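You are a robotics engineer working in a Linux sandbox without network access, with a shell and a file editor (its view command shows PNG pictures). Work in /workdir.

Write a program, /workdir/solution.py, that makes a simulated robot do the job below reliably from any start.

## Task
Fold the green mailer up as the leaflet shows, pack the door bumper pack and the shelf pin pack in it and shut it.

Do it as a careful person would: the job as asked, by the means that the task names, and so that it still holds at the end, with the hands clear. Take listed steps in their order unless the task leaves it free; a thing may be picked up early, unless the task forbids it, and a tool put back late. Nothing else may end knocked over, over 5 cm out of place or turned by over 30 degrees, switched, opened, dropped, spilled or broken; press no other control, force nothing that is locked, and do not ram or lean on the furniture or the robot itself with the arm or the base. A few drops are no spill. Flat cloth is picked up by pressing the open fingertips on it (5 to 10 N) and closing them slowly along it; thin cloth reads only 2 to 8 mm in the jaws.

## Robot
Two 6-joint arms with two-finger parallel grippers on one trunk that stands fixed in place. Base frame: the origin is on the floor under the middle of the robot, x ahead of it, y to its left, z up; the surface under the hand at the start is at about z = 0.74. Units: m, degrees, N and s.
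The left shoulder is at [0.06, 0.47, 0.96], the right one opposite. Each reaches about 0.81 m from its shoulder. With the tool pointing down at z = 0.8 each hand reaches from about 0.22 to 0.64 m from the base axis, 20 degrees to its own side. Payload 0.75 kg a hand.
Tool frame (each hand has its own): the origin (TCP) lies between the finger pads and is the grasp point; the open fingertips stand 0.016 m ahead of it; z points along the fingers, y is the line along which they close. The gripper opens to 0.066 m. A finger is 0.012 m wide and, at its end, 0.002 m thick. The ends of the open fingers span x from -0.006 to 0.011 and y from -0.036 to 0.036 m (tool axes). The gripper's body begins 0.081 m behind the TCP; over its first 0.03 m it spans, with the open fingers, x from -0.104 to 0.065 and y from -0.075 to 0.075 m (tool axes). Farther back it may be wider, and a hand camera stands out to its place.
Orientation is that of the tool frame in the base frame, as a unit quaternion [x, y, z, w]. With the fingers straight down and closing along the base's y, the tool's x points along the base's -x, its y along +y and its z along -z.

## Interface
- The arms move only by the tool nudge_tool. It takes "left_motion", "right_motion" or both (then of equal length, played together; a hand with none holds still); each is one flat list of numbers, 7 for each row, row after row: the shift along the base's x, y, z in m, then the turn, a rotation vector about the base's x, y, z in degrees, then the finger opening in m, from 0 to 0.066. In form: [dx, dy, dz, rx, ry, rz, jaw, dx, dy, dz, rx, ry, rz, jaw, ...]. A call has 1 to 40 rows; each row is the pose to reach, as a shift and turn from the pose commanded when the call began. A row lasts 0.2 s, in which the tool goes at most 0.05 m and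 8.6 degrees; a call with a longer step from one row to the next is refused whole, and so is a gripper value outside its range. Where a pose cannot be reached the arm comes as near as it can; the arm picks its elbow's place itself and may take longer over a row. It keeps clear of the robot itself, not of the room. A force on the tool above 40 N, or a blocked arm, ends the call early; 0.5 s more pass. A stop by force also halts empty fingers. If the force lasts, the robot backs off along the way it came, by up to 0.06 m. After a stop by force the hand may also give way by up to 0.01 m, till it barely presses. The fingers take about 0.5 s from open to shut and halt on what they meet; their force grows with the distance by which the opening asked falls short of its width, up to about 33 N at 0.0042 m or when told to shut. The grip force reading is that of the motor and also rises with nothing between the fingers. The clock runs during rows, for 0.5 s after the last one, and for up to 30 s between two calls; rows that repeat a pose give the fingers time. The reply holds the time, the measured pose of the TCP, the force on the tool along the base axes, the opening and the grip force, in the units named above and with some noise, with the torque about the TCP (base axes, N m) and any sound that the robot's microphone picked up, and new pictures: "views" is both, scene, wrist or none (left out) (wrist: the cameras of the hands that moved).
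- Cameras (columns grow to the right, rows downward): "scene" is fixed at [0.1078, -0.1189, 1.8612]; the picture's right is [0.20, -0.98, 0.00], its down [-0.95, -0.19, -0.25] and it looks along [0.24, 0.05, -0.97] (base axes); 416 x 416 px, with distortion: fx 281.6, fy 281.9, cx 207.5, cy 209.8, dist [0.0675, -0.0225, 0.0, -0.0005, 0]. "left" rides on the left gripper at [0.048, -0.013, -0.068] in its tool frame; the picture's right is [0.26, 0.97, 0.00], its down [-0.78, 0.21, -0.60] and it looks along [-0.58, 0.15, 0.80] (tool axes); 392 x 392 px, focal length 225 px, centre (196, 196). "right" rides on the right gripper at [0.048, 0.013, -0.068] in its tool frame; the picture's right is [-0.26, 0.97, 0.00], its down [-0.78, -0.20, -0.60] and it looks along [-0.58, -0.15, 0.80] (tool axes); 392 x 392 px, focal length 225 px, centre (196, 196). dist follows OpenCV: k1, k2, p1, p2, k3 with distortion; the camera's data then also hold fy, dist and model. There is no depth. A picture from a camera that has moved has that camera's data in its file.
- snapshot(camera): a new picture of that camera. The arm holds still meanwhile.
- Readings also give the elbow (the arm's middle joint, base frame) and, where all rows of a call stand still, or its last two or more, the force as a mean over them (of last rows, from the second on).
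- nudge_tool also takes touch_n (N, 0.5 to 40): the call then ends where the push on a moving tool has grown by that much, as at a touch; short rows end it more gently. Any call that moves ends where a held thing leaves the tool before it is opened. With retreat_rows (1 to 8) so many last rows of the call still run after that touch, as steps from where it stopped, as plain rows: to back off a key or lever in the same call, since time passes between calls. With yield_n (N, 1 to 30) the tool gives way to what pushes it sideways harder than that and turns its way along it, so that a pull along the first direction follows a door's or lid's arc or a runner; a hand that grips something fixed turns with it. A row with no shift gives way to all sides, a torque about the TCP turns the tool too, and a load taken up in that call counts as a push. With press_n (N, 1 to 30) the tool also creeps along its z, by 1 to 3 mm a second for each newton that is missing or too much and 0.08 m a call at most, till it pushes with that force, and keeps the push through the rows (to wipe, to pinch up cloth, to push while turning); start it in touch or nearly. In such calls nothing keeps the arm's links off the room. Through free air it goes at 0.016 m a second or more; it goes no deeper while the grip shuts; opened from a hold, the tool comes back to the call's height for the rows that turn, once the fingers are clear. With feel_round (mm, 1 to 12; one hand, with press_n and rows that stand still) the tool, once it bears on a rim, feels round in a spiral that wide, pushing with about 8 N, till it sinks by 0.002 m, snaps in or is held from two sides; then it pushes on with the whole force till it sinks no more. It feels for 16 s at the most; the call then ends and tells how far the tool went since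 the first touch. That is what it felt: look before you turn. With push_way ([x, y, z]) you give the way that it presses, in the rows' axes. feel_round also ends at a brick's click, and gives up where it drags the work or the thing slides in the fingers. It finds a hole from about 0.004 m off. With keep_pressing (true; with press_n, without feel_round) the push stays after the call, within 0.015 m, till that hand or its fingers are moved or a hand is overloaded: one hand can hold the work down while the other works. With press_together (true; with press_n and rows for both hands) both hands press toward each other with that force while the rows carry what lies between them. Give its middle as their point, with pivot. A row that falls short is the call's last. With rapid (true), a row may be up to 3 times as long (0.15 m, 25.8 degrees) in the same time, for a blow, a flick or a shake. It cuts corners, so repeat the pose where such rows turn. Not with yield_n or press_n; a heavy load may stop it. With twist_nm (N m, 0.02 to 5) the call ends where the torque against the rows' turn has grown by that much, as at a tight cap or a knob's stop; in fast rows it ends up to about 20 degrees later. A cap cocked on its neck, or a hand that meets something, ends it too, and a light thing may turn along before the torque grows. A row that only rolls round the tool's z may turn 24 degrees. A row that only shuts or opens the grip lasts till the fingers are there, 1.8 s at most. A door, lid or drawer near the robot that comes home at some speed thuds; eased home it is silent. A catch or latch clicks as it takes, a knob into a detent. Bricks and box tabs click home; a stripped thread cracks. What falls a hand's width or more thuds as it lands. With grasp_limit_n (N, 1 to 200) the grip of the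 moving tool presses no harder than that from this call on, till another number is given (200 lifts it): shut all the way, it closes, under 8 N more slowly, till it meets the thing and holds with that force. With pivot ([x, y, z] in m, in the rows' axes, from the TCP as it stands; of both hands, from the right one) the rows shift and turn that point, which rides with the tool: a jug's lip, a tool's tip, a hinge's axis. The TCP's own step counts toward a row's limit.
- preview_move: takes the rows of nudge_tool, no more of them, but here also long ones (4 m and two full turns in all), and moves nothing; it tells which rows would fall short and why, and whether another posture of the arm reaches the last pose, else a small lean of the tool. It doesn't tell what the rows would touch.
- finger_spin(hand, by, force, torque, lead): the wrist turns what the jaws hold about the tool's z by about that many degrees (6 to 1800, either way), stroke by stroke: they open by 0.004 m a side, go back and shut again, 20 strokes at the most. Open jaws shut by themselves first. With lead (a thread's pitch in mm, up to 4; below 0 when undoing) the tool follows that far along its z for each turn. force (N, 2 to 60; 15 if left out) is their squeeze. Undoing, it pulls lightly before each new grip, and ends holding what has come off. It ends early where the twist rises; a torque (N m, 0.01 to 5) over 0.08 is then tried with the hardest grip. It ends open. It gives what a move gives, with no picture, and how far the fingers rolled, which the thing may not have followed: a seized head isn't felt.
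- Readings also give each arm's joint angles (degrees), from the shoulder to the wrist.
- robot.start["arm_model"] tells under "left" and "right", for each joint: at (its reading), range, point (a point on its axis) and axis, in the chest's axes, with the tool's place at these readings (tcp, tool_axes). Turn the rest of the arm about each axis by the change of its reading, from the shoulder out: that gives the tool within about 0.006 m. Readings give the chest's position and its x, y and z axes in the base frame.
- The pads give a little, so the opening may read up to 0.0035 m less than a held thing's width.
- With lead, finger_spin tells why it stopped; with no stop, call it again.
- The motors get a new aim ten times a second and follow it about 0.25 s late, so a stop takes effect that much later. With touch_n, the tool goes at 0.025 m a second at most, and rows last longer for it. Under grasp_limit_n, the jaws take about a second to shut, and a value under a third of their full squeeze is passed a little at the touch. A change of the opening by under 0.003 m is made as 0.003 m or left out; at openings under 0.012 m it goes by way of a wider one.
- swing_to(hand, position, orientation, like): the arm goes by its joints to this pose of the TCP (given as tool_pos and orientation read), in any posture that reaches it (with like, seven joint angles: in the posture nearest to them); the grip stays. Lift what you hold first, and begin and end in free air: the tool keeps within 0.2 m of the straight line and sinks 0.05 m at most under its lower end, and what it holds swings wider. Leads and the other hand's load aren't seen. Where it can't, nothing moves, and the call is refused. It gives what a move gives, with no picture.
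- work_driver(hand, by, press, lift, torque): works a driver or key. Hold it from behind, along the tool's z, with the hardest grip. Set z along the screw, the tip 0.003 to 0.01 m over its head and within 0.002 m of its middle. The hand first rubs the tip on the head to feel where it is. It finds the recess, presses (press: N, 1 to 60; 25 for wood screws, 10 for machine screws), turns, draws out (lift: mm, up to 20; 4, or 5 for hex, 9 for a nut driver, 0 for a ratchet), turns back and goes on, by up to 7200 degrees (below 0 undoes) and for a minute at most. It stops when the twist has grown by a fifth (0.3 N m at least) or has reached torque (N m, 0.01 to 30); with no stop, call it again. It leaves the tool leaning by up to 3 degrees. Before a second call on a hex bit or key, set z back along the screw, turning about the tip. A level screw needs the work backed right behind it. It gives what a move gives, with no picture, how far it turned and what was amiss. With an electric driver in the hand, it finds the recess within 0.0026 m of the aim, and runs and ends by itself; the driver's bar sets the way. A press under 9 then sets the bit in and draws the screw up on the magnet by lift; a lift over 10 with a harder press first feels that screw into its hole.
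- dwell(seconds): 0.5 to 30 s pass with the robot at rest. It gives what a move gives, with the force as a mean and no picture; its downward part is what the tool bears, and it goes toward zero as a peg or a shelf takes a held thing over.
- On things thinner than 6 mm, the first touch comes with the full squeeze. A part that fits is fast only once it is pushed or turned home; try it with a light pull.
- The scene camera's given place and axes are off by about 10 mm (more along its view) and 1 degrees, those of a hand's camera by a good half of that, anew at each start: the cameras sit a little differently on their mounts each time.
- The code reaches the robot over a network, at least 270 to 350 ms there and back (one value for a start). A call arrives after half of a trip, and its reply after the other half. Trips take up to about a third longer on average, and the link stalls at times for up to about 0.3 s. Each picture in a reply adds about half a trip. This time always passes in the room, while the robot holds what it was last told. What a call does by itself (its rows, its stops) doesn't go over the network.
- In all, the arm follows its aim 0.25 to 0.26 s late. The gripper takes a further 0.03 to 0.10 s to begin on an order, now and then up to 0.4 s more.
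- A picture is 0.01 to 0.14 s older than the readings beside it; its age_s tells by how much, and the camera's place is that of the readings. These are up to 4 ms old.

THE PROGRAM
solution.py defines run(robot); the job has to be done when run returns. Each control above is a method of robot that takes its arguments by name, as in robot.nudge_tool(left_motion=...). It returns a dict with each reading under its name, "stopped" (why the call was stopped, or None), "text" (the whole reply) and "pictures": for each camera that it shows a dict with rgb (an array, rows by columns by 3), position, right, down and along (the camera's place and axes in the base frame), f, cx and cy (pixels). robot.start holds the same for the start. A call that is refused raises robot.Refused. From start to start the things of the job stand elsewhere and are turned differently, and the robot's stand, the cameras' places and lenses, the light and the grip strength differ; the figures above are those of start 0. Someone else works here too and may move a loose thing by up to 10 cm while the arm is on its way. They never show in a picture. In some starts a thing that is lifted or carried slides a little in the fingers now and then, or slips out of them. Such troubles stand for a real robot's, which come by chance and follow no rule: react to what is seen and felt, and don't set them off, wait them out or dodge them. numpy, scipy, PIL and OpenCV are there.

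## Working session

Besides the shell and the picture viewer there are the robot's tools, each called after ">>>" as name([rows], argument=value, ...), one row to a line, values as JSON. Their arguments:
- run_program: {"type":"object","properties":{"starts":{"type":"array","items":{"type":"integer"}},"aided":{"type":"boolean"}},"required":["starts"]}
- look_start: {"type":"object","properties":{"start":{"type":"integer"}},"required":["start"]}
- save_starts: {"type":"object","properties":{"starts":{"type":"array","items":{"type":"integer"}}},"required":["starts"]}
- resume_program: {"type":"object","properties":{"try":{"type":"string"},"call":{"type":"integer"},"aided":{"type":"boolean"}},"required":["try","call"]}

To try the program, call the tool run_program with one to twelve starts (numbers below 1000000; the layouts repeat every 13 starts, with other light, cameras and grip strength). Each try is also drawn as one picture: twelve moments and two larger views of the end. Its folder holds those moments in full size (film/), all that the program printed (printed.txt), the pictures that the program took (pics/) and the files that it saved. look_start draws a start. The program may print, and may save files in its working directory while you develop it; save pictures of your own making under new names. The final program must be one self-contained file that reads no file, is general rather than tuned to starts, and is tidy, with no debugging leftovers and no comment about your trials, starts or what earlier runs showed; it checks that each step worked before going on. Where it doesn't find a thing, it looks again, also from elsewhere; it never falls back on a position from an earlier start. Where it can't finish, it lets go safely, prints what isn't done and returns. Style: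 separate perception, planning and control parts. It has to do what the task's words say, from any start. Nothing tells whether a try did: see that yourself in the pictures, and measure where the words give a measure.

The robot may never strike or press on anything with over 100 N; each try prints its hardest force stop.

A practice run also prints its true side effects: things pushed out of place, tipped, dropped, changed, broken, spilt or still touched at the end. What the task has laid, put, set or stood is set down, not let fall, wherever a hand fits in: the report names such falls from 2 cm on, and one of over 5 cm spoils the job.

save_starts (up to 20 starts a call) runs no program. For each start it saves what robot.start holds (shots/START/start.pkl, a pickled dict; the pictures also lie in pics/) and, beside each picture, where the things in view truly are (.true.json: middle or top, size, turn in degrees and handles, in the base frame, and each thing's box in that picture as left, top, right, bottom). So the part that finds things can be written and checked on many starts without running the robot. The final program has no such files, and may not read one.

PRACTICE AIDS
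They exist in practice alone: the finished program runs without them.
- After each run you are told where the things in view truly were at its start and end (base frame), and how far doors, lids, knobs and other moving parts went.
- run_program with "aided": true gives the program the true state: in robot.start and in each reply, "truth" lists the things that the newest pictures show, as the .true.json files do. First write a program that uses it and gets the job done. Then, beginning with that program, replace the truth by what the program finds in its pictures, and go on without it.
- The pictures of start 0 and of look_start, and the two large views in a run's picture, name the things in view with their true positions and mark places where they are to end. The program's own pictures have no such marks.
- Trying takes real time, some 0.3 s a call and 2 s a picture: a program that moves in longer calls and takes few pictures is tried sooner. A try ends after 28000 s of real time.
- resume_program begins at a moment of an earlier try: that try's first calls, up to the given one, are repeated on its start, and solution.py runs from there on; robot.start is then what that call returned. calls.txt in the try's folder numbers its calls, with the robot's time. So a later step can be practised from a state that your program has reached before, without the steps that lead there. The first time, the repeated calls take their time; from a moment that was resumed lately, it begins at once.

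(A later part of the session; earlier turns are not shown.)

```bash
cd /workdir && cat src/g_job.py
```

```text
# ======================================================================= the job

class Job:
    """Goes through the leaflet's steps; each is done, looked at, and done again where it has not worked."""

    def __init__(self, robot):
        self.hands, self.mailer, self.packs = Hands(robot), None, dict.fromkeys(HANDS)
        self.unhidden, self.bent, self.clicks, self.laden = dict.fromkeys(HANDS, 1), {}, dict.fromkeys(HANDS, 0), None

    def steps(self):
        return [('find the mailer', self.survey), ('clear the packs away', self.park_packs),
                ('bring the blank within reach', self.place_blank), ('fold the front wall', self.front_wall),
                ('fold the back wall', self.back_wall), ('fold the ears in', self.ears),
                ('fold the outer side walls', self.outer_walls), ('lock the right side wall', lambda: self.side('right')),
                ('lock the left side wall', lambda: self.side('left')), ('fold the tuck flap', self.tuck),
                ('fold the wings', self.wings), ('put the packs in', self.pack), ('shut the lid', self.shut)]

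    def achieve(self, done, act, *parts, tries=4):
        """Acts and looks, at those parts above all, until it is done."""
        for _ in range(tries):
            if done():
                return
            try:
                act()
            except Trouble as trouble:
                print('Backing off, as', trouble)
                self.let_go()
            self.look(*parts)
        if not done():
            raise Trouble('it did not work in %d tries' % tries)

    def let_go(self):
        """Frees both hands; a pack is set down first."""
        hands = self.hands
        for hand in sorted(HANDS, key=lambda hand: hands[hand].push[2] < -15):
            laden = hand == self.laden
            hands.back_off(hand, 0 if laden or hands[hand].opening < 1 else OPEN, PACK_GRIP if laden else FULL_GRIP)
        if self.laden:
            self.set_aside(self.laden)

    # ------------------------------------------------------------------- looking

    def view(self, hand):
        view = self.hands.view(hand)
        view.clear *= self.unhidden[hand]
        return view

    def views_from(self, goals):
        self.hands.travel(goals)
        return [self.view(hand) for hand in goals]

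    def survey(self):
        """Looks at the flat blank from many sides, which also tells how arms and cameras truly stand."""
        hands = self.hands
        for height in (990, 1030, 960):
            views = self.views_from({hand: Goal(np.array([340, 40, height]) + 240 * outward(hand), DOWN, OPEN) for hand in HANDS})
            for poses in zip(*(SURVEY[hand] for hand in HANDS)):
                views += self.views_from({hand: Goal(*hands[hand].calibration.tip(np.radians(q))) for hand, q in zip(HANDS, poses)})
            self.unhidden = {hand: beside_fingers([view for view in views if view.hand == hand]) for hand in HANDS}
            for view in views:
                view.clear *= self.unhidden[view.hand]
            rough = find_blank(views, hands.calibrations())
            if rough is None:
                continue
            calibrations, self.mailer, self.scatter = calibrate(views[2:], rough)
            if (self.scatter > 8).sum() <= 2:
                for hand in HANDS:
                    hands[hand].calibration = calibrations[hand]
                    self.packs[hand] = find_pack(PACK_OF[hand], views, calibrations)
                return self.look()
        raise Trouble('the flat blank is not to be made out')

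    def look(self, *parts):
        """Both hands go up and see how the mailer lies; those parts may stand in any way."""
        calibrations, choices = self.hands.calibrations(), [shapes(part) for part in parts]
        for distance, tolerated in ((360, 0.2), (385, 0.2), (420, 0.28), (360, 0.35)):
            views = self.views_from({hand: self.hands.reachable(hand, overviews(self.mailer, hand, distance)) for hand in HANDS})
            seen = track(views, calibrations, self.mailer, choices)
            if seen[1] > 0.2:
                seen = min(seen, track(views, calibrations, search(views, calibrations, self.mailer), choices), key=lambda fit: fit[1])
            if seen[1] < tolerated:
                shift, self.mailer = self.mailer.away(seen[0].place), seen[0]
                if shift < 50:
                    return
            elif distance == 385:
                choices += [shapes(part) for part in ('back', 'front') if part not in parts and not self.mailer.fixed(part)]
        raise Trouble('the mailer is not to be made out')

    def glance(self, hand, flap):
        """A look at a flap on the table, with that hand's camera from where it is."""
        mailer, misfit = track([self.view(hand)], self.hands.calibrations(), self.mailer,
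                               [[{flap: angle} for angle in (0, 10, 20, 30)]], 3)
        if misfit > 0.4 or self.mailer.away(mailer.place) > 15:
            raise Trouble('the mailer is not where it was')
        self.mailer = mailer

    def seek_pack(self, hand):
        """Looks closely at the hand's pack: at its last place, wherever a camera glimpses it, or all over the table."""
        hands, name = self.hands, PACK_OF[hand]
        last = self.packs[hand].foot if self.packs[hand] else glimpse(name, [hands.scene()])
        for spot, distance in [(last, CLOSE)] * (last is not None) + [(spot, FAR) for spot in search_spots(hand)]:
            for _ in range(4):
                away = self.mailer.away(spot)
                views = self.views_from({hand: hands.reachable(hand, close_ups(hand, spot, FAR if away < 200 else distance))})
                pack = find_pack(name, views, hands.calibrations(), TABLE + CARD * (away < 90))
                if pack and distance == CLOSE and np.linalg.norm(pack.foot - spot) < 45:
                    self.packs[hand] = pack
                    return pack
                spot, distance = pack.foot if pack else glimpse(name, views + [hands.scene()]), CLOSE
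                if spot is None:
                    break
        raise Trouble('the %s is not to be seen' % name)

    # ------------------------------------------------------------------- the packs

    def pick_up(self, hand):
        """Takes the hand's pack by its long sides and lifts it a little."""
        hands = self.hands
        grasp = hands.reachable(hand, pack_grasps(self.seek_pack(hand), hand), 70)
        hands.approach({hand: grasp}, 70, 18)
        hands.move({hand: [grasp]}, 6, free=True)
        hands.move({hand: [Goal(jaw=0)] + [Goal()] * 5}, grasp_limit_n=PACK_GRIP)
        self.laden = hand
        self.check_hold(hand)
        hands.move({hand: [Goal(grasp.tip + 16 * Z)]}, 8)

    def check_hold(self, hand):
        if abs(self.hands[hand].opening + 1 - Pack.SIZES[PACK_OF[hand]][1]) > 5:
            self.laden = None
            raise Trouble('the %s is not between the fingers' % PACK_OF[hand])

    def put_down(self, hand, goal, play):
        """Lowers the pack to the goal, opens by `play` and goes up."""
        hands = self.hands
        hands.move({hand: [goal.shifted(8 * Z)]}, 15, free=True)
        self.check_hold(hand)
        hands.move({hand: [goal, Goal(), Goal(jaw=min(hands[hand].opening + play, OPEN)), Goal(), Goal()]}, 3)
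        self.laden = None
        hands.withdraw([hand], 115 * Z, grasp_limit_n=FULL_GRIP)

    def set_aside(self, hand):
        """Takes the pack to its place at the side of the table."""
        hands, goal = self.hands, Goal(np.r_[PARKING[hand], TABLE + GRASP_HEIGHT], leaning(X, GRASP_LEAN, -X))
        hands.travel({hand: goal.shifted((hands[hand].aimed()[0] - goal.tip) * Z)})
        self.put_down(hand, goal, 20)
        self.packs[hand] = Pack(PACK_OF[hand], *PARKING[hand], 0)

    def park_packs(self):
        """Makes room for the blank's side flaps and for the hands."""
        for hand in HANDS:
            def clear():
                pack = self.packs[hand] or self.seek_pack(hand)
                return ((pack.corners()[:, :2] - PARKING[hand]) @ outward(hand)[:2]).min() > -65

            def park():
                self.pick_up(hand)
                self.set_aside(hand)
            self.achieve(clear, park, tries=6)

    def pack(self):
        hands = self.hands
        for hand in HANDS:
            def packed():
                pack = find_pack(PACK_OF[hand], [self.view(side) for side in HANDS], hands.calibrations(), TABLE + CARD)
                if pack and self.mailer.away(pack.foot) < 100:
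                    self.packs[hand] = pack
                return pack is not None and in_box(self.mailer, pack)

            def put_in():
                self.bring_to(PACKING_PLACE, 15)
                self.pick_up(hand)
                place, tip = pack_place(self.mailer, hand), hands[hand].aimed()[0]
                if self.mailer.away(tip) > 100:
                    beside, *over = pack_route(self.mailer, hand)
                    hands.travel({hand: beside})
                    self.check_hold(hand)
                    hands.move({hand: over}, 20, free=True)
                self.put_down(hand, place, 9)
            self.achieve(packed, put_in, tries=6)

    # ------------------------------------------------------------------- moving the mailer

    def bring_to(self, place, slack):
        """Sees to it that the mailer lies within `slack` of that place."""
        move = self.drag if self.mailer['front'] < 60 else self.carry
        self.achieve(lambda: self.mailer.off(place) < slack, lambda: move(place), tries=6)

    def drag(self, place):
        """Slides the flat blank under two fingertips."""
        hands, route = self.hands, drag_route(self.mailer, place)
        ways = {hand: hands.reachable(hand, drag_ways(route, hand), 100) for hand in HANDS}
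        hands.press({hand: way[0] for hand, way in ways.items()}, DRAG_FORCE)
        self.mailer = self.mailer.placed(*place)
        hands.move(ways, 12)
        hands.move({hand: [way[-1].shifted(-0.7 * hands[hand].miss() * (1, 1, 0))] for hand, way in ways.items()})
        hands.withdraw(HANDS, 100 * Z)

    def carry(self, place):
        """Takes the mailer by its front wall, which is lifted a little."""
        hands, mailer = self.hands, self.mailer
        hand = 'left' if mailer.y + place[1] > -20 else 'right'
        hands.approach({hand: wall_pinch(mailer, hand, 30)}, 80, 0)
        hands.move({hand: [Goal(jaw=0)] + [Goal()] * 3})
        self.check_pinch(hand)
        offset = (hands[hand].now()[0] - wall_pinch(mailer, hand).tip) * (0, 0, 1)
        self.mailer = mailer.placed(*place)
        hands.move({hand: [wall_pinch(mailer, hand).shifted(offset + 5 * Z), wall_pinch(self.mailer, hand).shifted(offset + 5 * Z)]}, 12, free=True)
        hands.move({hand: [wall_pinch(self.mailer, hand).shifted(offset + Z), Goal(), Goal(jaw=24), Goal(), Goal()]})
        hands.withdraw([hand], 90 * Z)

    def place_blank(self):
        self.bring_to(WALL_PLACE, 14)

    # ------------------------------------------------------------------- folding

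    def hold(self, hand, pose, above=100.0):
        self.hands.press({hand: holding(self.mailer, *pose)}, HOLD_FORCE, above)

    def check_pinch(self, hand):
        if not 0.8 < self.hands[hand].opening < 6:
            raise Trouble('the card is not between the fingers')

    def top(self, name):
        return overfold(name, self.bent.get(name), self.mailer[name])

    def scoop(self, hand, holder, *flap):
        """With the other hand holding the card in line, raises a flap's edge off the table."""
        hands = self.hands
        self.hold(OTHER[hand], holder)
        hands.approach({hand: Scoop(self.mailer, *flap).start()}, 90, 20)
        for _ in range(6):
            self.glance(hand, flap[0])
            scoop = Scoop(self.mailer, *flap)
            if scoop.gap > 7:
                return scoop
            hands.move({hand: [scoop.start().shifted(5 * Z)]}, 7, free=True)
            hands.move({hand: [scoop.start(), Goal(push=-3 * Z), Goal()]}, 2)
            hands.move({hand: scoop.engage(), OTHER[hand]: [Goal(push=6 * scoop.flap.out - HOLD_FORCE * Z)]}, 1.5)
            hands.move({hand: scoop.lift()}, 14)
            hands.move({OTHER[hand]: [Goal(push=-HOLD_FORCE * Z)]})
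        raise Trouble('the %s does not come off the table' % flap[0])

    def front_wall(self):
        self.achieve(lambda: self.mailer['front'] > 80, self.raise_front, 'front', 'left front ear', 'right front ear')

    def raise_front(self):
        hands, top, angle = self.hands, self.top('front'), self.mailer['front']
        self.bring_to(WALL_PLACE, 16)
        flap = ('front', 30, self.mailer.right)
        if angle < 35:
            scoop = self.scoop('right', FRONT_HOLD, *flap)
            way = scoop.under(SCOOP_LEAN) + scoop.overfolding(10, top)
        else:
            self.hold('left', FRONT_HOLD)
            scoop = Scoop(self.mailer, *flap)
            way = scoop.overfolding(angle - 15, top)
            hands.approach({'right': Goal(way[0].tip, way[0].axes, way[0].jaw)}, 90)
        hands.move({'right': way}, 7)
        hands.insist('right')
        hands.dwell(5)
        self.bent['front'] = top
        self.note('held', 'right')
        back = scoop.overfolding(70, top)
        hands.move({'right': [Goal(back[-4].tip), Goal(back[0].tip, push=0 * Z), Goal(back[0].tip + 12 * scoop.flap.out)]}, 10)
        hands.withdraw(HANDS, 80 * Z)
        self.mailer = self.mailer.folded({'front': 88, 'left front ear': -26, 'right front ear': -26})

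    def back_wall(self):
        self.achieve(lambda: self.mailer['back'] > 73 and self.mailer['lid'] < -20, self.raise_back,
                     'back', 'left back ear', 'right back ear')

    def take_wing(self, top):
        """Gets the left wing between the fingers and the other hand on the base. Gives the stages of the way up."""
        hands = self.hands
        if self.mailer['back'] < 7:
            scoop = self.scoop('left', LID_HOLD, 'left wing', 198, -self.mailer.back)
            stages = crank_stages(0, top)
            hands.move({'left': scoop.under(40) + [scoop.bending(scoop.flap.bent(8), 20, 14, 45)] + wing_entry(self.mailer, 'left', stages[0])}, 6)
            hands.withdraw(['right'], 30 * Z)
            self.hold('right', CRANK_HOLD, 75)
        else:
            self.hold('right', CRANK_HOLD)
            stages = crank_stages(self.mailer['back'], top)
            stages[0][1] = self.mailer['lid']
            way = under_wing(self.mailer, 'left', stages[0])
            hands.approach({'left': way[0]}, 90, 0)
            hands.move({'left': way + wing_entry(self.mailer, 'left', stages[0])}, 6)
        self.check_pinch('left')
        return stages

    def raise_back(self):
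        """The lid, held by its wing, cranks the back wall up and over while it stays leaning back itself."""
        hands, top = self.hands, self.top('back')
        self.bring_to(LID_PLACE, 10)
        stages, mailer = self.take_wing(top), self.mailer
        hands.move({'left': [crank(mailer, 'left', *stage) for stage in stages[1:] if stage[0] <= 120]}, 8)
        self.check_pinch('left')
        hands.withdraw(['right'], mailer.way(30, -20, 110))
        self.hold('right', FLAP_HOLD)
        hands.move({'left': [crank(mailer, 'left', *stage) for stage in stages if stage[0] > 120]}, 8)
        hands.dwell(3)
        hands.insist('left', 1)
        hands.dwell(4)
        self.check_pinch('left')
        self.bent['back'] = top
        self.note('held', 'left', HANDS)
        rest = (88, -38, 0, 20)
        hands.move({'left': [wing_pinch(mailer, 'left', *stage, push=share * hands['left'].push) for *stage, share in
                             between([(*stages[-1], 1), (125, -51, 0, 24, 0.6), (*rest, 0)], 7)]}, 10)
        hands.move({'left': [Goal(jaw=40), Goal(), Goal(), wing_pinch(mailer, 'left', *rest, depth=85)]}, 15)
        hands.withdraw(HANDS, 80 * Z)
        self.mailer = mailer.folded({'back': 86, 'lid': -37, 'left wing': 5, 'left back ear': -25, 'right back ear': -25})

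    def ears(self):
        for hand in HANDS:
            names = ['%s %s ear' % (hand, wall) for wall in ('back', 'front')]
            left_open = lambda: [name for name in names if self.mailer[name] < 85.5 and self.top(name) > self.bent.get(name, 0) + 2
                                 or self.mailer[name] < 78]
            self.achieve(lambda: not left_open(), lambda: self.push_ears(hand, left_open()), *names)

    def push_ears(self, hand, names):
        hands = self.hands
        self.bring_to(BOX_PLACE, 9)
        self.hold(OTHER[hand], ASIDE[OTHER[hand]])
        for name in names:
            wall, top = name.split()[1], self.top(name)
            way = ear_way(self.mailer, hand, wall, top)
            hands.approach({hand: way[0]}, 90)
            hands.move({hand: way}, 9)
            hands.dwell(6)
            self.bent[name] = top
            hands.move({hand: [ear_push(self.mailer, hand, wall, *row) for row in between([(top, 1), (88, 0), (60, 0)], 4)]}, 15)
            hands.withdraw([hand], self.mailer.way(SIDE[hand] * 20, 0, 70))
            self.mailer = self.mailer.folded({name: 90})
        hands.withdraw([OTHER[hand]], 90 * Z)

    def outer_walls(self):
        for hand in HANDS:
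            self.achieve(lambda: self.mailer[hand + ' outer'] > 30, lambda: self.raise_side(hand), hand + ' side')

    def raise_side(self, hand):
        hands = self.hands
        self.bring_to(BOX_PLACE, 15)
        scoop = self.scoop(hand, LOCK_HOLD[OTHER[hand]], hand + ' inner', 8, -self.mailer.back)
        way = [scoop.bending(side_folded(self.mailer, hand, outer, over).frame(hand + ' inner'), over / 2, depth, lean)
               for outer, over, depth, lean in between(SIDE_RISE, 5)]
        hands.move({hand: scoop.under(36) + way}, 9)
        hands.dwell(3)
        hands.move({hand: [Goal(way[-4].tip), Goal(way[11].tip, push=0 * Z), Goal(way[10].tip + 25 * scoop.flap.out)]}, 15)
        hands.withdraw(HANDS, 100 * Z)
        self.mailer = side_folded(self.mailer, hand, 46, 16)

    def side(self, hand):
        """The inner wall's tabs click into the base; without a click, a wall that stays down after all tries must do."""
        try:
            self.achieve(lambda: self.mailer.locked(hand) and self.clicks[hand] >= 2, lambda: self.lock_side(hand), hand + ' side')
        except Trouble:
            if not self.mailer.locked(hand):
                raise
            print('The %s inner wall is down, but only %d of its 2 tabs clicked.' % (hand, self.clicks[hand]))

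    def press_ear(self, hand, wall):
        """Bears on an ear's top edge, so that its wall stands upright."""
        self.hands.approach({hand: ear_press(self.mailer, hand, wall, 0, 0)}, 80, 5)
        self.hands.move({hand: [ear_press(self.mailer, hand, wall, *row) for row in between([(0, 0), (0, 3), (1, 6)], 6)]}, 4)

    def straighten(self, hand):
        """Front and back wall sag outward, and their ears then stand too high for the side wall to go over them."""
        ears = [(side, wall) for wall in ('front', 'back') for side in HANDS
                if self.mailer['%s %s ear' % (side, wall)] > 96 and self.mailer.over(side) < 55
                or side != hand and self.mailer[wall] < (88 if wall == 'front' else 82)]
        for side, wall in ears:
            name = '%s %s ear' % (side, wall)
            self.press_ear(side, wall)
            self.hands.dwell(6)
            self.hands.withdraw([side], 110 * Z)
            self.mailer = self.mailer.folded({wall: 90, name: min(self.mailer[name], 91)})
        if ears:
            self.look()

    def lock_side(self, hand):
        hands, holder = self.hands, OTHER[hand]
        self.bring_to(BOX_PLACE, 15)
        if not self.mailer.locked(holder):
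            self.straighten(hand)
        mailer, way = self.mailer, side_way(self.mailer, hand)
        self.hold(holder, LOCK_HOLD[holder])
        hands.approach({hand: Goal(way[0].tip, way[0].axes, way[0].jaw)}, 70, 8)
        hands.move({hand: way}, 8)
        self.note('over', hand, HANDS)
        hands.withdraw([holder], 90 * Z)
        before = hands.clicks - self.clicks[hand] * mailer.locked(hand)
        if not mailer.locked(holder):
            self.mailer = mailer.folded({'back': max(mailer['back'] - 2, 80)})
        self.press_ear(holder, 'back')
        self.squeeze(hand, way[-1])
        self.seat(hand, before + 2)
        self.clicks[hand] = hands.clicks - before
        hands.move({hand: [Goal(axes=wall_grip(mailer, hand, 0).axes, push=0 * Z)]
                    + [Goal(jaw=jaw) for jaw in (20, 40, OPEN, OPEN, OPEN)]}, grasp_limit_n=FULL_GRIP)
        hands.withdraw(HANDS, 100 * Z)
        self.mailer = mailer.folded({hand + ' outer': 90, hand + ' top': 81, hand + ' inner': 99, 'front': 90.5, 'back': 89})

    def squeeze(self, hand, start):
        """Shuts the fingers on the doubled side wall, till its tabs stand over their slots."""
        hands = self.hands
        for lean in (7, 10, 13):
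            hands.move({hand: side_squeeze(self.mailer, hand, start, hands[hand].now()[0][2] + 1, lean)}, 8)
            self.note('shut', hand, HANDS)
            if 6 < hands[hand].opening < 11:
                return
            hands.move({hand: [start, Goal(), Goal()]}, 8)
        raise Trouble('the %s inner wall does not lie against the outer one' % hand)

    def seat(self, hand, clicks):
        """Bears down and rocks the wall, so that the inner finger works the tabs into their slots."""
        hands = self.hands
        hands.move({hand: [Goal(push=-SEAT_FORCE * Z)] + [Goal()] * 3}, grasp_limit_n=SEAT_GRIP)
        for lean in (-5, 5) * 6:
            spot = np.r_[hands[hand].aimed()[0][:2], hands[hand].now()[0][2]]
            if hands.clicks >= clicks or spot[2] < TABLE + 7:
                return
            hands.move({hand: [Goal(spot, wall_grip(self.mailer, hand, share * lean).axes) for share in np.linspace(-0.8, 1, 8)]
                        + [Goal()] * 2})
            self.note('rock %d' % lean, hand)

    def tuck(self):
        self.achieve(lambda: self.mailer['tuck'] > 60, self.bend_tuck, 'lid')

    def bend_tuck(self):
        hands = self.hands
        self.bring_to(BOX_PLACE, 15)
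        self.hold('right', LOCK_HOLD['right'])
        mailer, start, top = self.mailer, self.mailer['tuck'], self.top('tuck')
        hands.approach({'left': tuck_pinch(mailer, 'left', start, -20, 44)}, 70, 0)
        hands.move({'left': [tuck_pinch(mailer, 'left', start), Goal(jaw=0)] + [Goal()] * 4}, 10)
        self.check_pinch('left')
        hands.move({'left': [tuck_pinch(mailer, 'left', angle) for angle in np.r_[start:top:4.8, top]]})
        hands.dwell(6)
        self.bent['tuck'], rest = top, 0.59 * top
        hands.move({'left': [tuck_pinch(mailer, 'left', rest + 25), tuck_pinch(mailer, 'left', rest), Goal(jaw=24), Goal(), Goal(),
                             tuck_pinch(mailer, 'left', rest, -75)]}, 15)
        hands.withdraw(HANDS, 90 * Z)
        self.mailer = mailer.folded({'tuck': rest})

    def wings(self):
        names = {hand: hand + ' wing' for hand in HANDS}
        open_wings = lambda: [hand for hand, name in names.items() if self.mailer[name] < (84 if self.bent.get(name, 0) < 170 else 72)]
        self.achieve(lambda: not open_wings(), lambda: self.bend_wing(open_wings()[0]), *names.values(), tries=7)

    def bend_wing(self, hand):
        hands, name = self.hands, hand + ' wing'
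        self.bring_to(BOX_PLACE, 15)
        self.hold(OTHER[hand], WING_HOLD[OTHER[hand]])
        mailer, top = self.mailer, self.top(name)
        way = [wing_push(mailer, hand, angle) for angle in np.r_[min(mailer[name], 70) - 35:min(top, 166):8, min(top, 166)]]
        hands.approach({hand: way[0].shifted(35 * SIDE[hand] * mailer.right)}, 80, 0)
        hands.move({hand: way}, 8)
        if top > 168:
            hands.move({hand: [Goal(way[-1].tip - 4 * mailer.frame('lid').normal, jaw=0, push=0 * Z)] + [Goal()] * 7}, 8, grasp_limit_n=18)
        hands.dwell(6)
        self.bent[name] = top
        self.note('held', hand)
        hands.move({hand: [wing_push(mailer, hand, angle, play=4) for angle in np.arange(min(top, 160) - 10, 65, -15)]}, 10, grasp_limit_n=FULL_GRIP)
        hands.withdraw([hand], 75 * SIDE[hand] * mailer.right)
        hands.withdraw(HANDS, 90 * Z)
        self.mailer = mailer.folded({name: 85})

    def shut(self):
        def is_shut():
            if self.mailer['lid'] > 80:
                self.hands.dwell(10)
                self.look('lid')
            return self.mailer['lid'] > 83
        self.achieve(is_shut, self.close_lid, 'lid')

    def close_lid(self):
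        """The hand tips the lid forward, pinches the tuck flap in behind the front wall and presses the lid home."""
        hands = self.hands
        self.bring_to(PACKING_PLACE, 20)
        mailer = self.mailer
        lid, tuck = mailer['lid'], mailer['tuck']
        grip = lambda *stages: [corner_grip(mailer, 'left', *row) for row in between(stages, 8)]
        if lid < 5:
            hands.press({'right': wall_press(mailer)}, 10)
        first = corner_grip(mailer, 'left', lid - 3, tuck, 12, 20)
        hands.approach({'left': first.shifted(-70 * mailer.right * (lid < 5))}, 50, 0)
        hands.move({'left': [first] + grip((lid - 3, tuck, 12), (max(lid + 4, 10), tuck, 3)) + [Goal(push=-6 * Z)]}, 8)
        if lid < 5:
            hands.withdraw(['right'], mailer.way(110, -10, 70))
        hands.travel({'right': viewing('right', mailer.at(40, 0, 80), mailer.way(1, -0.1, 0.9), 230)})
        lid = max(lid + 4, 10)
        stages = [(lid, tuck, 0), (max(lid, 35), 100, 0), (max(lid, 54), 118, 0), (max(lid, 70), 118, 0)]
        for pair in zip(stages, stages[1:]):
            hands.move({'left': grip(*pair)}, 8)
            self.note('lid', 'left', ['right'])
        hands.move({'left': grip(stages[-1], (72, 112, 25)) + [lid_press(mailer, 'left', angle) for angle in range(74, 91, 2)]}, 8)
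        self.note('lid', 'left', ['right'])
        hands.move({'left': [Goal(push=-12 * Z)]}, 8)
        hands.dwell(6)
        hands.withdraw(['left'], 90 * Z)
        self.mailer = mailer.folded({'lid': 90, 'tuck': 90})
```

```bash
cd /workdir && cat src/a_head.py src/c_mailer.py src/e_plan.py
```

```text
"""Folds the green mailer, packs the two packs in it and shuts it.

Lengths are in mm, angles of card and tool in degrees, joint angles in radians.
The parts: geometry, perception, planning, control, and the job itself.
"""
import re
from contextlib import suppress
from itertools import product

import cv2
import numpy as np
from scipy.ndimage import map_coordinates
from scipy.optimize import least_squares
from scipy.spatial.transform import Rotation

HANDS = ('left', 'right')
SIDE = {'left': -1.0, 'right': 1.0}
OTHER = {'left': 'right', 'right': 'left'}
TABLE = 740.0
X, Y, Z = np.eye(3)


class Trouble(Exception):
    """A step did not go as planned."""


# ======================================================================= geometry

def sind(angle):
    return np.sin(np.radians(angle))


def cosd(angle):
    return np.cos(np.radians(angle))


def wrap(angle, period=360.0):
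    return (angle + period / 2) % period - period / 2


def unit(vector):
    vector = np.asarray(vector, float)
    return vector / np.linalg.norm(vector, axis=-1, keepdims=True)


def turn(vector):
    """Rotation matrix of a rotation vector in radians."""
    angle = float(np.sqrt(np.dot(vector, vector)))
    if angle < 1e-12:
        return np.eye(3)
    x, y, z = np.asarray(vector) / angle
    cross = np.array([[0, -z, y], [z, 0, -x], [-y, x, 0]])
    return np.eye(3) + np.sin(angle) * cross + (1 - np.cos(angle)) * cross @ cross


def about(axis, angle):
    return turn(np.radians(angle) * np.asarray(axis, float))


def turn_between(start, end):
    """Rotation vector (radians, base axes) that takes one orientation to the other."""
    return Rotation.from_matrix(end @ start.T).as_rotvec()


def tool_axes(along, camera_side):
    """Tool orientation with the fingers along one direction and the camera toward another."""
    z = unit(along)
    x = unit(camera_side - z * np.dot(camera_side, z))
    return np.c_[x, np.cross(z, x), z]


CARD = 3.0


class Panel:
    """A panel of the blank: it hangs on `parent` at `crease` mm from the blank's middle, toward `out`.

    Its outline is given as (distance from the crease, place along the crease).
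    """

    def __init__(self, parent, out, crease, outline):
        self.parent, self.out, self.crease = parent, out, crease
        self.along = Y if out[0] else X
        self.outline = np.array(outline, float)
        self.width = np.ptp(self.outline[self.outline[:, 0] == self.outline[:, 0].min(), 1])
        self.flat = (crease + self.outline[:, :1]) * out + self.outline[:, 1:] * self.along

    def cut_sides(self, panels):
        """The sides of the outline that are cut edges rather than creases, as pairs of corner numbers."""
        creases = [p for p in panels.values() if p.parent and self in (p, panels[p.parent])]
        sides = [(i - 1, i) for i in range(len(self.flat))]
        return np.array([side for side in sides if not any(
            np.abs(self.flat[list(side)] @ p.out - p.crease).max() < 1 for p in creases)], int).reshape(-1, 2)


def mirrored(half):
    return half + [(out, -along) for out, along in half[::-1]]


def blank():
    panels = {
        'base': Panel(None, Y, 0.0, mirrored([(-64, 103.2), (64, 103.2)])),
        'front': Panel('base', -Y, 64.0, mirrored([(0, 100), (62.6, 100), (62.6, 10), (55.5, 7), (52.6, 0.1)])),
        'back': Panel('base', Y, 64.0, mirrored([(0, 100), (62.8, 100)])),
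        'lid': Panel('back', Y, 126.8, mirrored([(0, 92), (125.1, 92)])),
        'tuck': Panel('lid', Y, 251.9, mirrored([(0, 87), (37, 87), (45, 84.7), (53, 77.5), (55.8, 68)]))}
    ear = [(0, 67.9), (57.6, 67.9), (60.4, 71), (60.4, 109), (35.1, 122.6), (0, 124.9)]
    wing = [(0, 130), (11, 132), (18, 136), (28, 144.5), (38, 156.5), (54.3, 181), (54.3, 225.5), (0, 244.6)]
    for hand in HANDS:
        out = SIDE[hand] * X
        panels.update({
            hand + ' front ear': Panel('front', out, 99.9, [(a, -b) for a, b in ear]),
            hand + ' back ear': Panel('back', out, 99.9, ear),
            hand + ' outer': Panel('base', out, 103.2, mirrored([(0, 65.3), (63.2, 65.3)])),
            hand + ' top': Panel(hand + ' outer', out, 166.4, mirrored([(0, 61.2), (6.7, 61.2)])),
            hand + ' inner': Panel(hand + ' top', out, 173.1, mirrored([(0, 61.2), (60.9, 58)])),
            hand + ' wing': Panel('lid', out, 92.0, wing)})
    return panels


PANELS = blank()
CREASES = tuple(PANELS)[1:]
CUT_SIDES = {name: panel.cut_sides(PANELS) for name, panel in PANELS.items()}
SLOTS = [(np.array([(95, 21, 0), (99.3, 21, 0), (99.3, 47.5, 0), (95, 47.5, 0)]) * (SIDE[hand], end, 0), hand)
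         for hand in HANDS for end in (-1, 1)]


def side_angles(hand, outer, over):
    """The creases of a side whose outer wall is up so far and whose inner wall is turned `over` from it."""
    return {hand + ' outer': outer, hand + ' top': over / 2, hand + ' inner': over / 2}


class Frame:
    """Where a panel is: its crease, the ways out from and along the crease, its inner face's normal."""

    def __init__(self, origin, out, along, normal):
        self.origin, self.out, self.along, self.normal = origin, out, along, normal

    def way(self, out=0.0, along=0.0, normal=0.0):
        return out * self.out + along * self.along + normal * self.normal

    def at(self, out=0.0, along=0.0, normal=0.0):
        return self.origin + self.way(out, along, normal)

    def bent(self, angle):
        """The same frame, folded about its crease by so much more."""
        return Frame(self.origin, self.way(cosd(angle), 0, sind(angle)), self.along,
                     self.way(-sind(angle), 0, cosd(angle)))


class Mailer:
    """The mailer's place on the table and the angle of each crease (0 is flat)."""

    def __init__(self, x, y, yaw, angles=None):
        self.x, self.y, self.yaw = self.place = np.array([x, y, yaw], float)
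        self.angles = dict.fromkeys(CREASES, 0.0)
        self.angles.update(angles or {})
        self.right, self.back, _ = about(Z, yaw).T
        self.poses = {'base': (np.c_[self.right, self.back, Z], self.at(up=CARD / 2))}

    def __getitem__(self, crease):
        return self.angles[crease]

    def over(self, hand):
        """How far the inner side wall is turned from the outer one."""
        return self[hand + ' top'] + self[hand + ' inner']

    def locked(self, hand):
        return self.over(hand) > 165 and self[hand + ' outer'] > 80

    def covered(self, name):
        return name.endswith('ear') and self.locked(name.split()[0])

    def fixed(self, name):
        """Whether locked side walls hold this crease."""
        if name in ('front', 'back'):
            return all(map(self.locked, HANDS))
        return name.split()[-1] in ('ear', 'outer', 'top', 'inner') and self.locked(name.split()[0])

    def folded(self, angles):
        return Mailer(self.x, self.y, self.yaw, {**self.angles, **angles})

    def placed(self, x, y, yaw):
        return Mailer(x, y, yaw, self.angles)

    def away(self, point):
        return np.hypot(self.x - point[0], self.y - point[1])

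    def off(self, place):
        """How far the mailer is from lying at that place; a degree of turn counts as 3 mm."""
        return max(self.away(place), 3 * abs(wrap(self.yaw - place[2])))

    def way(self, right=0.0, back=0.0, up=0.0):
        return right * self.right + back * self.back + up * Z

    def at(self, right=0.0, back=0.0, up=0.0):
        """A point given from the middle of the base and the table's top."""
        return np.array([self.x, self.y, TABLE]) + self.way(right, back, up)

    def pose(self, name):
        """Rotation and shift that take a panel from the flat blank's axes to its place."""
        if name not in self.poses:
            panel = PANELS[name]
            axes, shift = self.pose(panel.parent)
            bent = axes @ about([panel.out[1], -panel.out[0], 0], self.angles[name])
            self.poses[name] = bent, shift + (axes - bent) @ panel.out * panel.crease
        return self.poses[name]

    def frame(self, name, angle=None):
        """A panel's frame, as it stands or with its own crease at the given angle."""
        panel, (axes, shift) = PANELS[name], self.pose(name)
        frame = Frame(shift + axes @ panel.out * panel.crease, axes @ panel.out, axes @ panel.along, axes[:, 2])
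        return frame if angle is None else frame.bent(angle - self.angles[name])

    def corners(self, name):
        axes, shift = self.pose(name)
        return PANELS[name].flat @ axes.T + shift


class Pack:
    """One of the two packs, lying flat."""

    SIZES = {'door bumper pack': np.array([90.0, 50.0, 18.0]), 'shelf pin pack': np.array([75.0, 45.0, 18.0])}

    def __init__(self, name, x, y, yaw, floor=TABLE):
        self.name, self.size, self.foot, self.yaw = name, self.SIZES[name], np.array([x, y, floor]), yaw

    def corners(self):
        unit_box = np.array([(x, y, z) for x in (-0.5, 0.5) for y in (-0.5, 0.5) for z in (0, 1)])
        return (unit_box * self.size) @ about(Z, self.yaw).T + self.foot


# ======================================================================= planning

class Goal:
    """A point on a hand's way. What is left out stays as it was; `push` is the force to exert."""

    def __init__(self, tip=None, axes=None, jaw=None, push=None):
        self.tip, self.axes, self.jaw, self.push = tip, axes, jaw, push

    def shifted(self, shift):
        return Goal(self.tip + shift, self.axes, self.jaw, self.push)


WALL_PLACE, LID_PLACE = (412.0, 85.0, -78.0), (335.0, 35.0, -90.0)
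BOX_PLACE, PACKING_PLACE = (361.0, 80.0, -91.0), (351.0, -8.0, -85.0)
PACK_OF = {'left': 'shelf pin pack', 'right': 'door bumper pack'}
PARKING = {'left': (340.0, 450.0), 'right': (360.0, -375.0)}
DOWN, GRASP_HEIGHT, GRASP_LEAN = tool_axes(-Z, -X), 5.0, 10.0
SURVEY = {
    'left': [(66, 4, 122, -52, 51, -31), (57, 6, 117, 15, 40, 42), (42, 5, 126, 72, 27, 18), (11, 21, 144, 114, 77, 1),
             (19, 49, 65, 65, 75, 110), (26, 50, 64, 48, 108, -18), (29, 55, 43, 18, 108, -58)],
    'right': [(81, 19, 113, -80, 61, -35), (31, 47, 65, 70, 72, 93), (24, 30, 113, 104, 61, 58), (53, 0, 126, 75, 24, 37),
              (54, 19, 116, 49, 27, 16), (35, 52, 64, 57, 90, 21), (38, 54, 35, 13, 107, -68)]}
FRONT_HOLD, LID_HOLD, CRANK_HOLD = (-21, 28, -0.73, 0.27, -14), (30, 187, 0.35, -0.4, -100), (-14, 7, 0.09, -0.37, 54)
FLAP_HOLD = (200, -15, 0.4, 0, -90)
EAR_CAMERA = {'front': -30, 'back': -50}
OVERFOLD = {'front': (150, 89, 162), 'back': (153, 84, 160), 'front ear': (147, 90, 165), 'back ear': (150, 90, 165),
            'tuck': (122, 71, 140), 'wing': (155, 91, 172)}
ASIDE = {'left': (-45, -4, -0.05, -0.02, 86), 'right': (42, -1, 0.14, -0.07, 86)}
LOCK_HOLD = {'left': (-21, 4, -0.35, -0.04, 34), 'right': (25, 12, 0.31, -0.32, 130)}
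WING_HOLD = {'left': (0, 33, 0, -0.37, 91), 'right': (31, 8, 0.28, -0.28, 112)}
CATCH_LEAN, SCOOP_LEAN, SCOOP_FORCE, HOLD_FORCE, DRAG_FORCE = 10.0, 24.0, 11.0, 25.0, 10.0
CLOSE, FAR = 210.0, 330.0
PACK_GRIP, SEAT_GRIP, FULL_GRIP, SEAT_FORCE = 12.0, 22.0, 200.0, 33.0
STIFFNESS, KEPT, TABLE_FRICTION = 0.035, 0.56, 0.72
CRANK = [(0, 0, 45, 0), (20, 3, 35, 5), (45, 5, 10, 12), (65, 0, -5, 15), (80, -12, -5, 18), (95, -22, -5, 20),
         (108, -30, 0, 22), (118, -36, 0, 24)]
SIDE_RISE = [(0, 0, 4, 36), (8, 12, 20, 36), (30, 24, 20, 30), (55, 40, 20, 24), (78, 56, 20, 24)]


def between(stages, count):
    """Rows of numbers that run evenly through the stages, `count` rows to each."""
    stages = np.array(stages, float)
    return [a + share * (b - a) for a, b in zip(stages, stages[1:]) for share in np.arange(1, count + 1) / count]


def leaning(toward, lean, camera_side):
    """Fingers down, with the wrist leaning that way."""
    return tool_axes(-Z * cosd(lean) - toward * sind(lean), camera_side)


def by_finger(point, axes, jaw, side, push=None):
    """The goal that puts the tip of the finger on that side at the point."""
    return Goal(point - jaw / 2 * axes[:, 1] * np.sign(axes[:, 1] @ side), axes, jaw, push)


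def outward(hand):
    return -SIDE[hand] * Y


def viewing(hand, target, toward, distance, camera_side=-X):
    """The open hand's camera looks at the target from that direction, past the fingertips."""
    ray = unit([-0.31, -0.08 * SIDE[hand], 0.95])
    axes = tool_axes(-toward, camera_side) @ tool_axes(ray, X).T
    return Goal(target + distance * unit(toward) - axes @ [48, 13 * SIDE[hand], -84], axes, OPEN, 0 * Z)


def overviews(mailer, hand, distance):
    """One camera looks from over the mailer and one from its front, each from its own side; the best poses first."""
    x, y, _ = np.clip(mailer.at(45 * SIDE[hand]), (280, -130, 0), (440, 220, 0))
    return [viewing(hand, np.array([x, y, TABLE + 30]), Z + more * (0.42 * outward(hand) - (0.48 if hand == 'left' else 0.08) * X), distance)
            for more in (1, 1.3, 1.7, 2.2)]


def close_ups(hand, spot, distance):
    """Poses that look at a spot on the table from above, or else more from the shoulder's side."""
    return [viewing(hand, spot, Z + lean * unit((SHOULDER[hand] - spot) * (1, 1, 0)), distance) for lean in (0.25, 0, 0.5, 0.8, 1.2, -0.3)]


def search_spots(hand):
    return [np.array([x, 0, TABLE]) + y * outward(hand) for y in (330, 480, 170, 20) for x in (280, 450)]


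def drag_route(mailer, place):
    """Places of the flat blank on its way: sideways first, so that the lid stays away from the table's back, and a
    little too far, as the fingers slip."""
    start = np.array([mailer.x, mailer.y, place[2] + wrap(mailer.yaw - place[2])])
    end = place + np.clip((place - start) * (0.15, 0.15, 0.5), (-12, -12, -10), (12, 12, 10))
    stages = [start, (min(start[0], end[0]), *end[1:]), end] if mailer.away(place) > 50 and end[0] > start[0] + 20 else [start, end]
    return [mailer] + [mailer.placed(*stage) for stage in between(stages, 6)]


def drag_ways(route, hand):
    """Shut fingers ride on the flat side wall, best where they stay well within reach. They trail the wrist, lest
    friction dig them in."""
    ways = []
    for (out, trail), right in product(((0.35, 0.3), (0.4, 0.15), (0.45, 0)), (122, 150, 200)):
        choices = [[mailer.at(right * SIDE[hand], back, CARD) for mailer in route] for back in (0, 15, -15, 30, -30, 45, -45)]
        spots = min(choices, key=lambda way: max(45, *(abs(spot[0] - 365) for spot in way)))
        axes = tool_axes(-Z - out * outward(hand) - trail * X * max(unit(spots[-1] - spots[-2])[0], 0), -X)
        ways.append([Goal(spots[0], axes, 0)] + [Goal(end, axes, push=DRAG_FORCE * (TABLE_FRICTION * unit(end - start) - Z))
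                                                 for start, end in zip(spots, spots[1:])])
    return ways


def wall_pinch(mailer, hand, jaw=None):
    """Fingers astride the standing front wall."""
    return Goal(mailer.frame('front').at(42, 22 * SIDE[hand]), leaning(SIDE[hand] * mailer.right, 8, SIDE[hand] * mailer.right), jaw)


def pack_grasps(pack, hand):
    """The ways to take a pack by its long sides, the easiest first; the later ones tilt away from the robot."""
    long_side = about(Z, pack.yaw) @ X
    long_side = long_side * np.sign(long_side @ (0.6 * outward(hand) - X) + 1e-9)
    return [Goal(pack.foot + max(GRASP_HEIGHT, 2.5 + OPEN / 2 * sind(tilt)) * Z,
                 about(long_side * np.sign(long_side[1]), tilt) @ leaning(-way * long_side, GRASP_LEAN, way * long_side), OPEN)
            for tilt in (0, 6, 10, 14) for way in (1, -1)]


def holding(mailer, right, back, lean_right, lean_back, camera):
    """Shut fingers on the base; the camera is turned by that angle from the right toward the back."""
    return Goal(mailer.at(right, back, CARD), tool_axes(-mailer.way(lean_right, lean_back, 1),
                                                        mailer.way(cosd(camera), sind(camera))), 0)


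def overfold(name, bent, angle):
    """How far to bend a crease so that it springs back to where it should stand; farther where it has been bent to
    `bent` before and stands at `angle` only."""
    first, rest, most = OVERFOLD[name.split(' ', 1)[-1]]
    if bent is None or angle < 0.35 * bent:
        return bent or first
    return min(bent + max(rest - angle, 0) / KEPT, most)


def crease_moment(name, angle):
    """What it takes, in N mm, to bend a fresh crease so far."""
    return STIFFNESS * PANELS[name].width * np.sign(angle) * min(abs(angle), 0.43 * abs(angle) + 7)


class Scoop:
    """Raises the edge of a flap that lies on the table, so that the open hand's outer finger gets under it."""

    def __init__(self, mailer, name, along, camera_side):
        self.name, self.along, self.camera_side = name, along, camera_side
        self.length, flat = PANELS[name].outline[:, 0].max(), mailer.folded(dict.fromkeys(CREASES, 0))
        self.flap, self.edge = flat.frame(name), mailer.frame(name).at(self.length, along)
        self.gap = self.edge[2] - TABLE - CARD / 2

    def at(self, frame, beyond=0.0, off=-1.0, push=None, lean=SCOOP_LEAN, jaw=OPEN):
        """The fingertip so far beyond the edge of the flap, as it stands in that frame."""
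        return by_finger(frame.at(self.length + beyond, self.along, off),
                         leaning(self.flap.out, lean, self.camera_side), jaw, self.flap.out, push)

    def start(self):
        return self.at(self.flap, 4, lean=CATCH_LEAN)

    def engage(self):
        """Slides over the table up to the edge, and presses against it."""
        return [self.at(self.flap, -1, push=-SCOOP_FORCE * self.flap.out - 3 * Z, lean=CATCH_LEAN)] + [Goal()] * 6

    def lift(self):
        """Friction carries the edge up, quickly lest it creep off, till the crease takes a set; the finger lets go."""
        way = [self.at(self.flap.bent(angle), -1, push=-SCOOP_FORCE * self.flap.out + Z * angle / 25, lean=CATCH_LEAN + angle / 4)
               for angle in (0, 3, 10, 20, 31, 42, 45, 45, 45)]
        return way + [self.at(self.flap.bent(40), 8, push=0 * Z), self.start().shifted(20 * Z)]

    def under(self, lean):
        """Down to the table, and in under the raised edge."""
        return [self.at(self.flap, beyond, off, push, lean) for beyond, off, push in (
            (6, 8, 0 * Z), (4, 0, -Z), (-3, 0, -Z - 2 * self.flap.out))]

    def bending(self, frame, angle, depth, lean=SCOOP_LEAN, jaw=OPEN):
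        """So deep under the flap, with the force that bends its crease so far."""
        return self.at(frame, -depth, -2, crease_moment(self.name, angle) / (self.length - depth) * frame.normal, lean, jaw)

    def overfolding(self, first, top):
        """The finger carries the flap round, while the other one draws in out of the holding hand's way."""
        return [self.bending(self.flap.bent(angle), angle, min(angle / 2.5, 16), jaw=np.interp(angle, [70, 110], [OPEN, 32]))
                for angle in np.r_[first:top:7, top]]


def wing_pinch(mailer, hand, back, lid, wing, tilt, depth=13.0, off=0.0, jaw=None, push=None):
    """Fingers on a lid wing, pointing at its crease, with the mailer folded so."""
    frame = mailer.folded({'back': back, 'lid': lid, hand + ' wing': wing}).frame(hand + ' wing')
    return Goal(frame.at(depth, 198, off), tool_axes(frame.way(-cosd(tilt), -sind(tilt)), -frame.along), jaw, push)


def crank(mailer, hand, back, lid, wing, tilt):
    """The pinch on the wing, with the force that bends both creases and one that holds the base down."""
    force = (crease_moment('back', back) - crease_moment('lid', lid)) / PANELS['back'].outline[:, 0].max()
    push = mailer.frame('back', back).way(-np.interp(back, [30, 65, 85, 118, 135, 155], [0, 5, 14, 16, 10, 5.5]), 0, force)
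    return wing_pinch(mailer, hand, back, lid, wing, tilt, push=push + 0.1 * SIDE[hand] * min(push[2], 0) * mailer.right)


def crank_stages(back, top):
    """Back wall, lid, wing and tilt of the hand, from the back wall's angle on up to `top`."""
    stages = np.array(CRANK + [(top, -36 - 0.8 * (top - 118), 0, 24)])
    return [[np.interp(angle, stages[:, 0], column) for column in stages.T] for angle in np.r_[back:top:4.0, top]]


def wing_entry(mailer, hand, stage):
    """With one finger under the wing, the hand shuts on it."""
    return [wing_pinch(mailer, hand, *stage, off=max(jaw / 2 - 3, 0), jaw=jaw, push=0 * Z)
            for jaw in (66, 66, 58, 48, 36, 24, 12, 0, 0, 0)]


def under_wing(mailer, hand, stage):
    """One finger goes under the wing of a lid that is off the table."""
    wing, axes = mailer.frame(hand + ' wing'), wing_pinch(mailer, hand, *stage).axes
    return [by_finger(wing.at(out, 198, off), axes, OPEN, -wing.normal) for out, off in ((72, -7), (40, -5))]


def ear_push(mailer, hand, wall, angle, share):
    """Shut fingers behind an ear at that angle, with that share of the force that bends it so far."""
    name, end, side = '%s %s ear' % (hand, wall), 1 if wall == 'back' else -1, SIDE[hand]
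    ear = mailer.frame(name, angle)
    up = mailer.way(side * np.interp(angle, [45, 150], [1.2, 0.8]), -end * np.interp(angle, [110, 155], [0, 0.22]), 1)
    return Goal(ear.at(47, 80 * end, -5), tool_axes(-up, mailer.way(side * cosd(EAR_CAMERA[wall]), sind(EAR_CAMERA[wall]))), 0,
                share * crease_moment(name, max(angle, 20)) / 47 * ear.normal)


def ear_way(mailer, hand, wall, top):
    """Comes from outside, gets behind an ear and pushes it round to that angle."""
    first = min(mailer['%s %s ear' % (hand, wall)], 60) - 24
    way = [ear_push(mailer, hand, wall, angle, np.clip((angle - first - 24) / 30, 0, 1)) for angle in np.r_[first:top:9, top]]
    return [way[0].shifted(mailer.way(SIDE[hand] * 40, 0, 25) * (first < 0))] + way


def ear_press(mailer, hand, wall, share, force):
    """Shut fingers on an ear's top edge, or on the side wall over it, that share of the way to where the ear stands
    square and its wall upright."""
    name = '%s %s ear' % (hand, wall)
    square = {wall: 93, name: min(mailer[name], 90 - 0.5 * max(mailer[name] - 95, 0))}
    ear = mailer.folded({crease: mailer[crease] + share * (angle - mailer[crease]) for crease, angle in square.items()}).frame(name)
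    height = 128.5 if mailer.locked(hand) else 123
    return Goal(ear.at(28, height if wall == 'back' else -height), leaning(outward(hand), 8, -outward(hand)), 0, -force * Z)


def side_folded(mailer, hand, outer, over):
    return mailer.folded(side_angles(hand, outer, over))


def straddle(mailer, hand, outer, over, radius, lean, jaw=None):
    """One fingertip on the inner side wall's outer face; the other, unless `jaw` is given, on the outer wall's."""
    folded = side_folded(mailer, hand, outer, over)
    point, wall = folded.frame(hand + ' inner').at(radius, 0, -CARD / 2), folded.frame(hand + ' outer')
    out = SIDE[hand] * mailer.right
    axes = about(mailer.right, 7) @ leaning(out, lean, -mailer.back)
    if jaw is None:
        jaw = (CARD / 2 + (point - wall.origin) @ wall.normal) / abs(axes[:, 1] @ wall.normal)
    return by_finger(point, axes, jaw, -out, -np.interp(outer + over, [140, 180, 225, 240], [0, 3, 3, 0]) * Z)


def side_way(mailer, hand):
    """Raises a side wall from where it stands and turns its inner wall over into the box."""
    outer, over, last = mailer[hand + ' outer'] - 6, mailer.over(hand) - 6, (88, 156, 53, -3)
    if mailer.locked(hand):
        return [straddle(mailer, hand, 90, 175, 50, -3, 30)]
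    if over > 55:
        stages = [(outer, over - 6, 42, 28 + 0.8 * (86 - outer)), (86, 105, 45, 22), (87, 148, 48, 2)]
        first = straddle(mailer, hand, *stages[0], OPEN)
        way = [first.shifted(-55 * first.axes[:, 2]), first]
    else:
        stages, rise = [(86, 92, 47, 28), (86, 105, 45, 22), (87, 148, 48, 2)], [(outer, over, 48, 28, 56)]
        way = [straddle(mailer, hand, *row) for row in rise + between(rise + [(76, 60, 48, 28, 56), (*stages[0], 62)], 7)]
    return way + [straddle(mailer, hand, *row) for row in between(stages, 10) + between([stages[-1], last], 4)]


def wall_grip(mailer, hand, lean):
    """Fingers on both faces of the doubled side wall, leaning in over the box by that angle."""
    return straddle(mailer, hand, 90, 180, 48, -lean, 8)


def side_squeeze(mailer, hand, start, height, lean):
    """From `start`, the fingers shut on the side wall at that height. Meanwhile they lean in, so that the inner one
    lifts the tabs along the base and does not jam them."""
    shut, upright = wall_grip(mailer, hand, lean), wall_grip(mailer, hand, 0).axes
    end = np.r_[shut.tip[:2], height]
    return [Goal(start.tip + share * (end - start.tip), shut.axes, start.jaw + share * (8 - start.jaw), 0 * Z)
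            for share in np.linspace(0.2, 1, 5)] + [Goal(end, jaw=0)] * 7 + [Goal(axes=upright)] * 3


def tuck_pinch(mailer, hand, angle, depth=22.0, jaw=None):
    """Fingers on the tuck flap from the side, so deep, with the flap at that angle."""
    tuck = mailer.frame('tuck', angle)
    return Goal(tuck.at(32, SIDE[hand] * (87 - depth)), tool_axes(-SIDE[hand] * tuck.along, tuck.out), jaw)


def wing_push(mailer, hand, angle, radius=45.0, play=0.0):
    """From the side: one fingertip on the outer face of a wing at that angle, the other behind the lid."""
    flat, wing = mailer.frame(hand + ' wing', 0), mailer.frame(hand + ' wing', angle)
    point = wing.at(radius, 200, -CARD / 2)
    jaw = (point - flat.origin) @ flat.normal + CARD / 2 + np.interp(angle, [110, 134], [20, 0]) + play
    push = -flat.out * crease_moment(hand + ' wing', angle) / radius * max(sind(angle), 0) * (play == 0)
    return by_finger(point, tool_axes(flat.way(-1, 0, -np.interp(angle, [20, 120], [0.4, 0])), -flat.along), np.clip(jaw, 12, OPEN), flat.normal, push)


def corner_grip(mailer, hand, lid, tuck, play=0.0, out=0.0):
    """Fingers astride the crease between lid and tuck flap, always on the same two spots, so that they bend it by
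    shutting. `play` takes the front finger off the flap, `out` takes both back from the crease."""
    folded, along = mailer.folded({'lid': lid, 'tuck': tuck}), SIDE[hand] * 60
    point = folded.frame('lid').at(85, along, -CARD / 2)
    across = folded.frame('tuck').at(32, along, -CARD / 2) - point
    up, tilt = np.cross(unit(across), mailer.right), np.interp(lid, [-40, 10, 40, 56], [72, 52, 32, 22])
    axes = tool_axes(-up * cosd(tilt) - SIDE[hand] * mailer.right * sind(tilt), SIDE[hand] * mailer.right)
    return by_finger(point + (6 * sind(tilt) + out) * up, axes, min(np.linalg.norm(across) + play, OPEN), -across)


def lid_press(mailer, hand, lid):
    """One finger on the lid and the other in the air before it."""
    point = mailer.frame('lid', lid).at(85, SIDE[hand] * 60, -CARD / 2)
    up = mailer.way(0, -sind(10), cosd(10))
    axes = tool_axes(-up * cosd(22) - SIDE[hand] * mailer.right * sind(22), SIDE[hand] * mailer.right)
    return by_finger(point + 2 * up, axes, OPEN, mailer.back)


def wall_press(mailer):
    """Open fingers on the top edge of the front wall, leaning out of the lid's way."""
    return Goal(mailer.frame('front').at(64, 0, -0.5), leaning(-mailer.back, 17, mailer.back), 60)


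def pack_place(mailer, hand):
    """The grasp on the hand's pack where that is to lie in the box."""
    return Goal(mailer.at(35 * SIDE[hand], 4, CARD + GRASP_HEIGHT), leaning(-mailer.back, GRASP_LEAN, mailer.back))


def pack_route(mailer, hand):
    """A pack stays low till it is beside the box; then it goes over the side wall, in front of the lid's wing."""
    place = pack_place(mailer, hand)
    return [place.shifted(mailer.way(right * SIDE[hand], back, up))
            for right, back, up in ((165, -20, 20), (135, -26, 84), (0, -26, 84), (0, 0, 76))]


def in_box(mailer, pack):
    """Whether the pack lies on the base, out of the way of the wings and the tuck flap."""
    corners = pack.corners() - mailer.at()
    return np.abs(corners @ mailer.right).max() < 86 and -54 < (corners @ mailer.back).min() and (corners @ mailer.back).max() < 68
```

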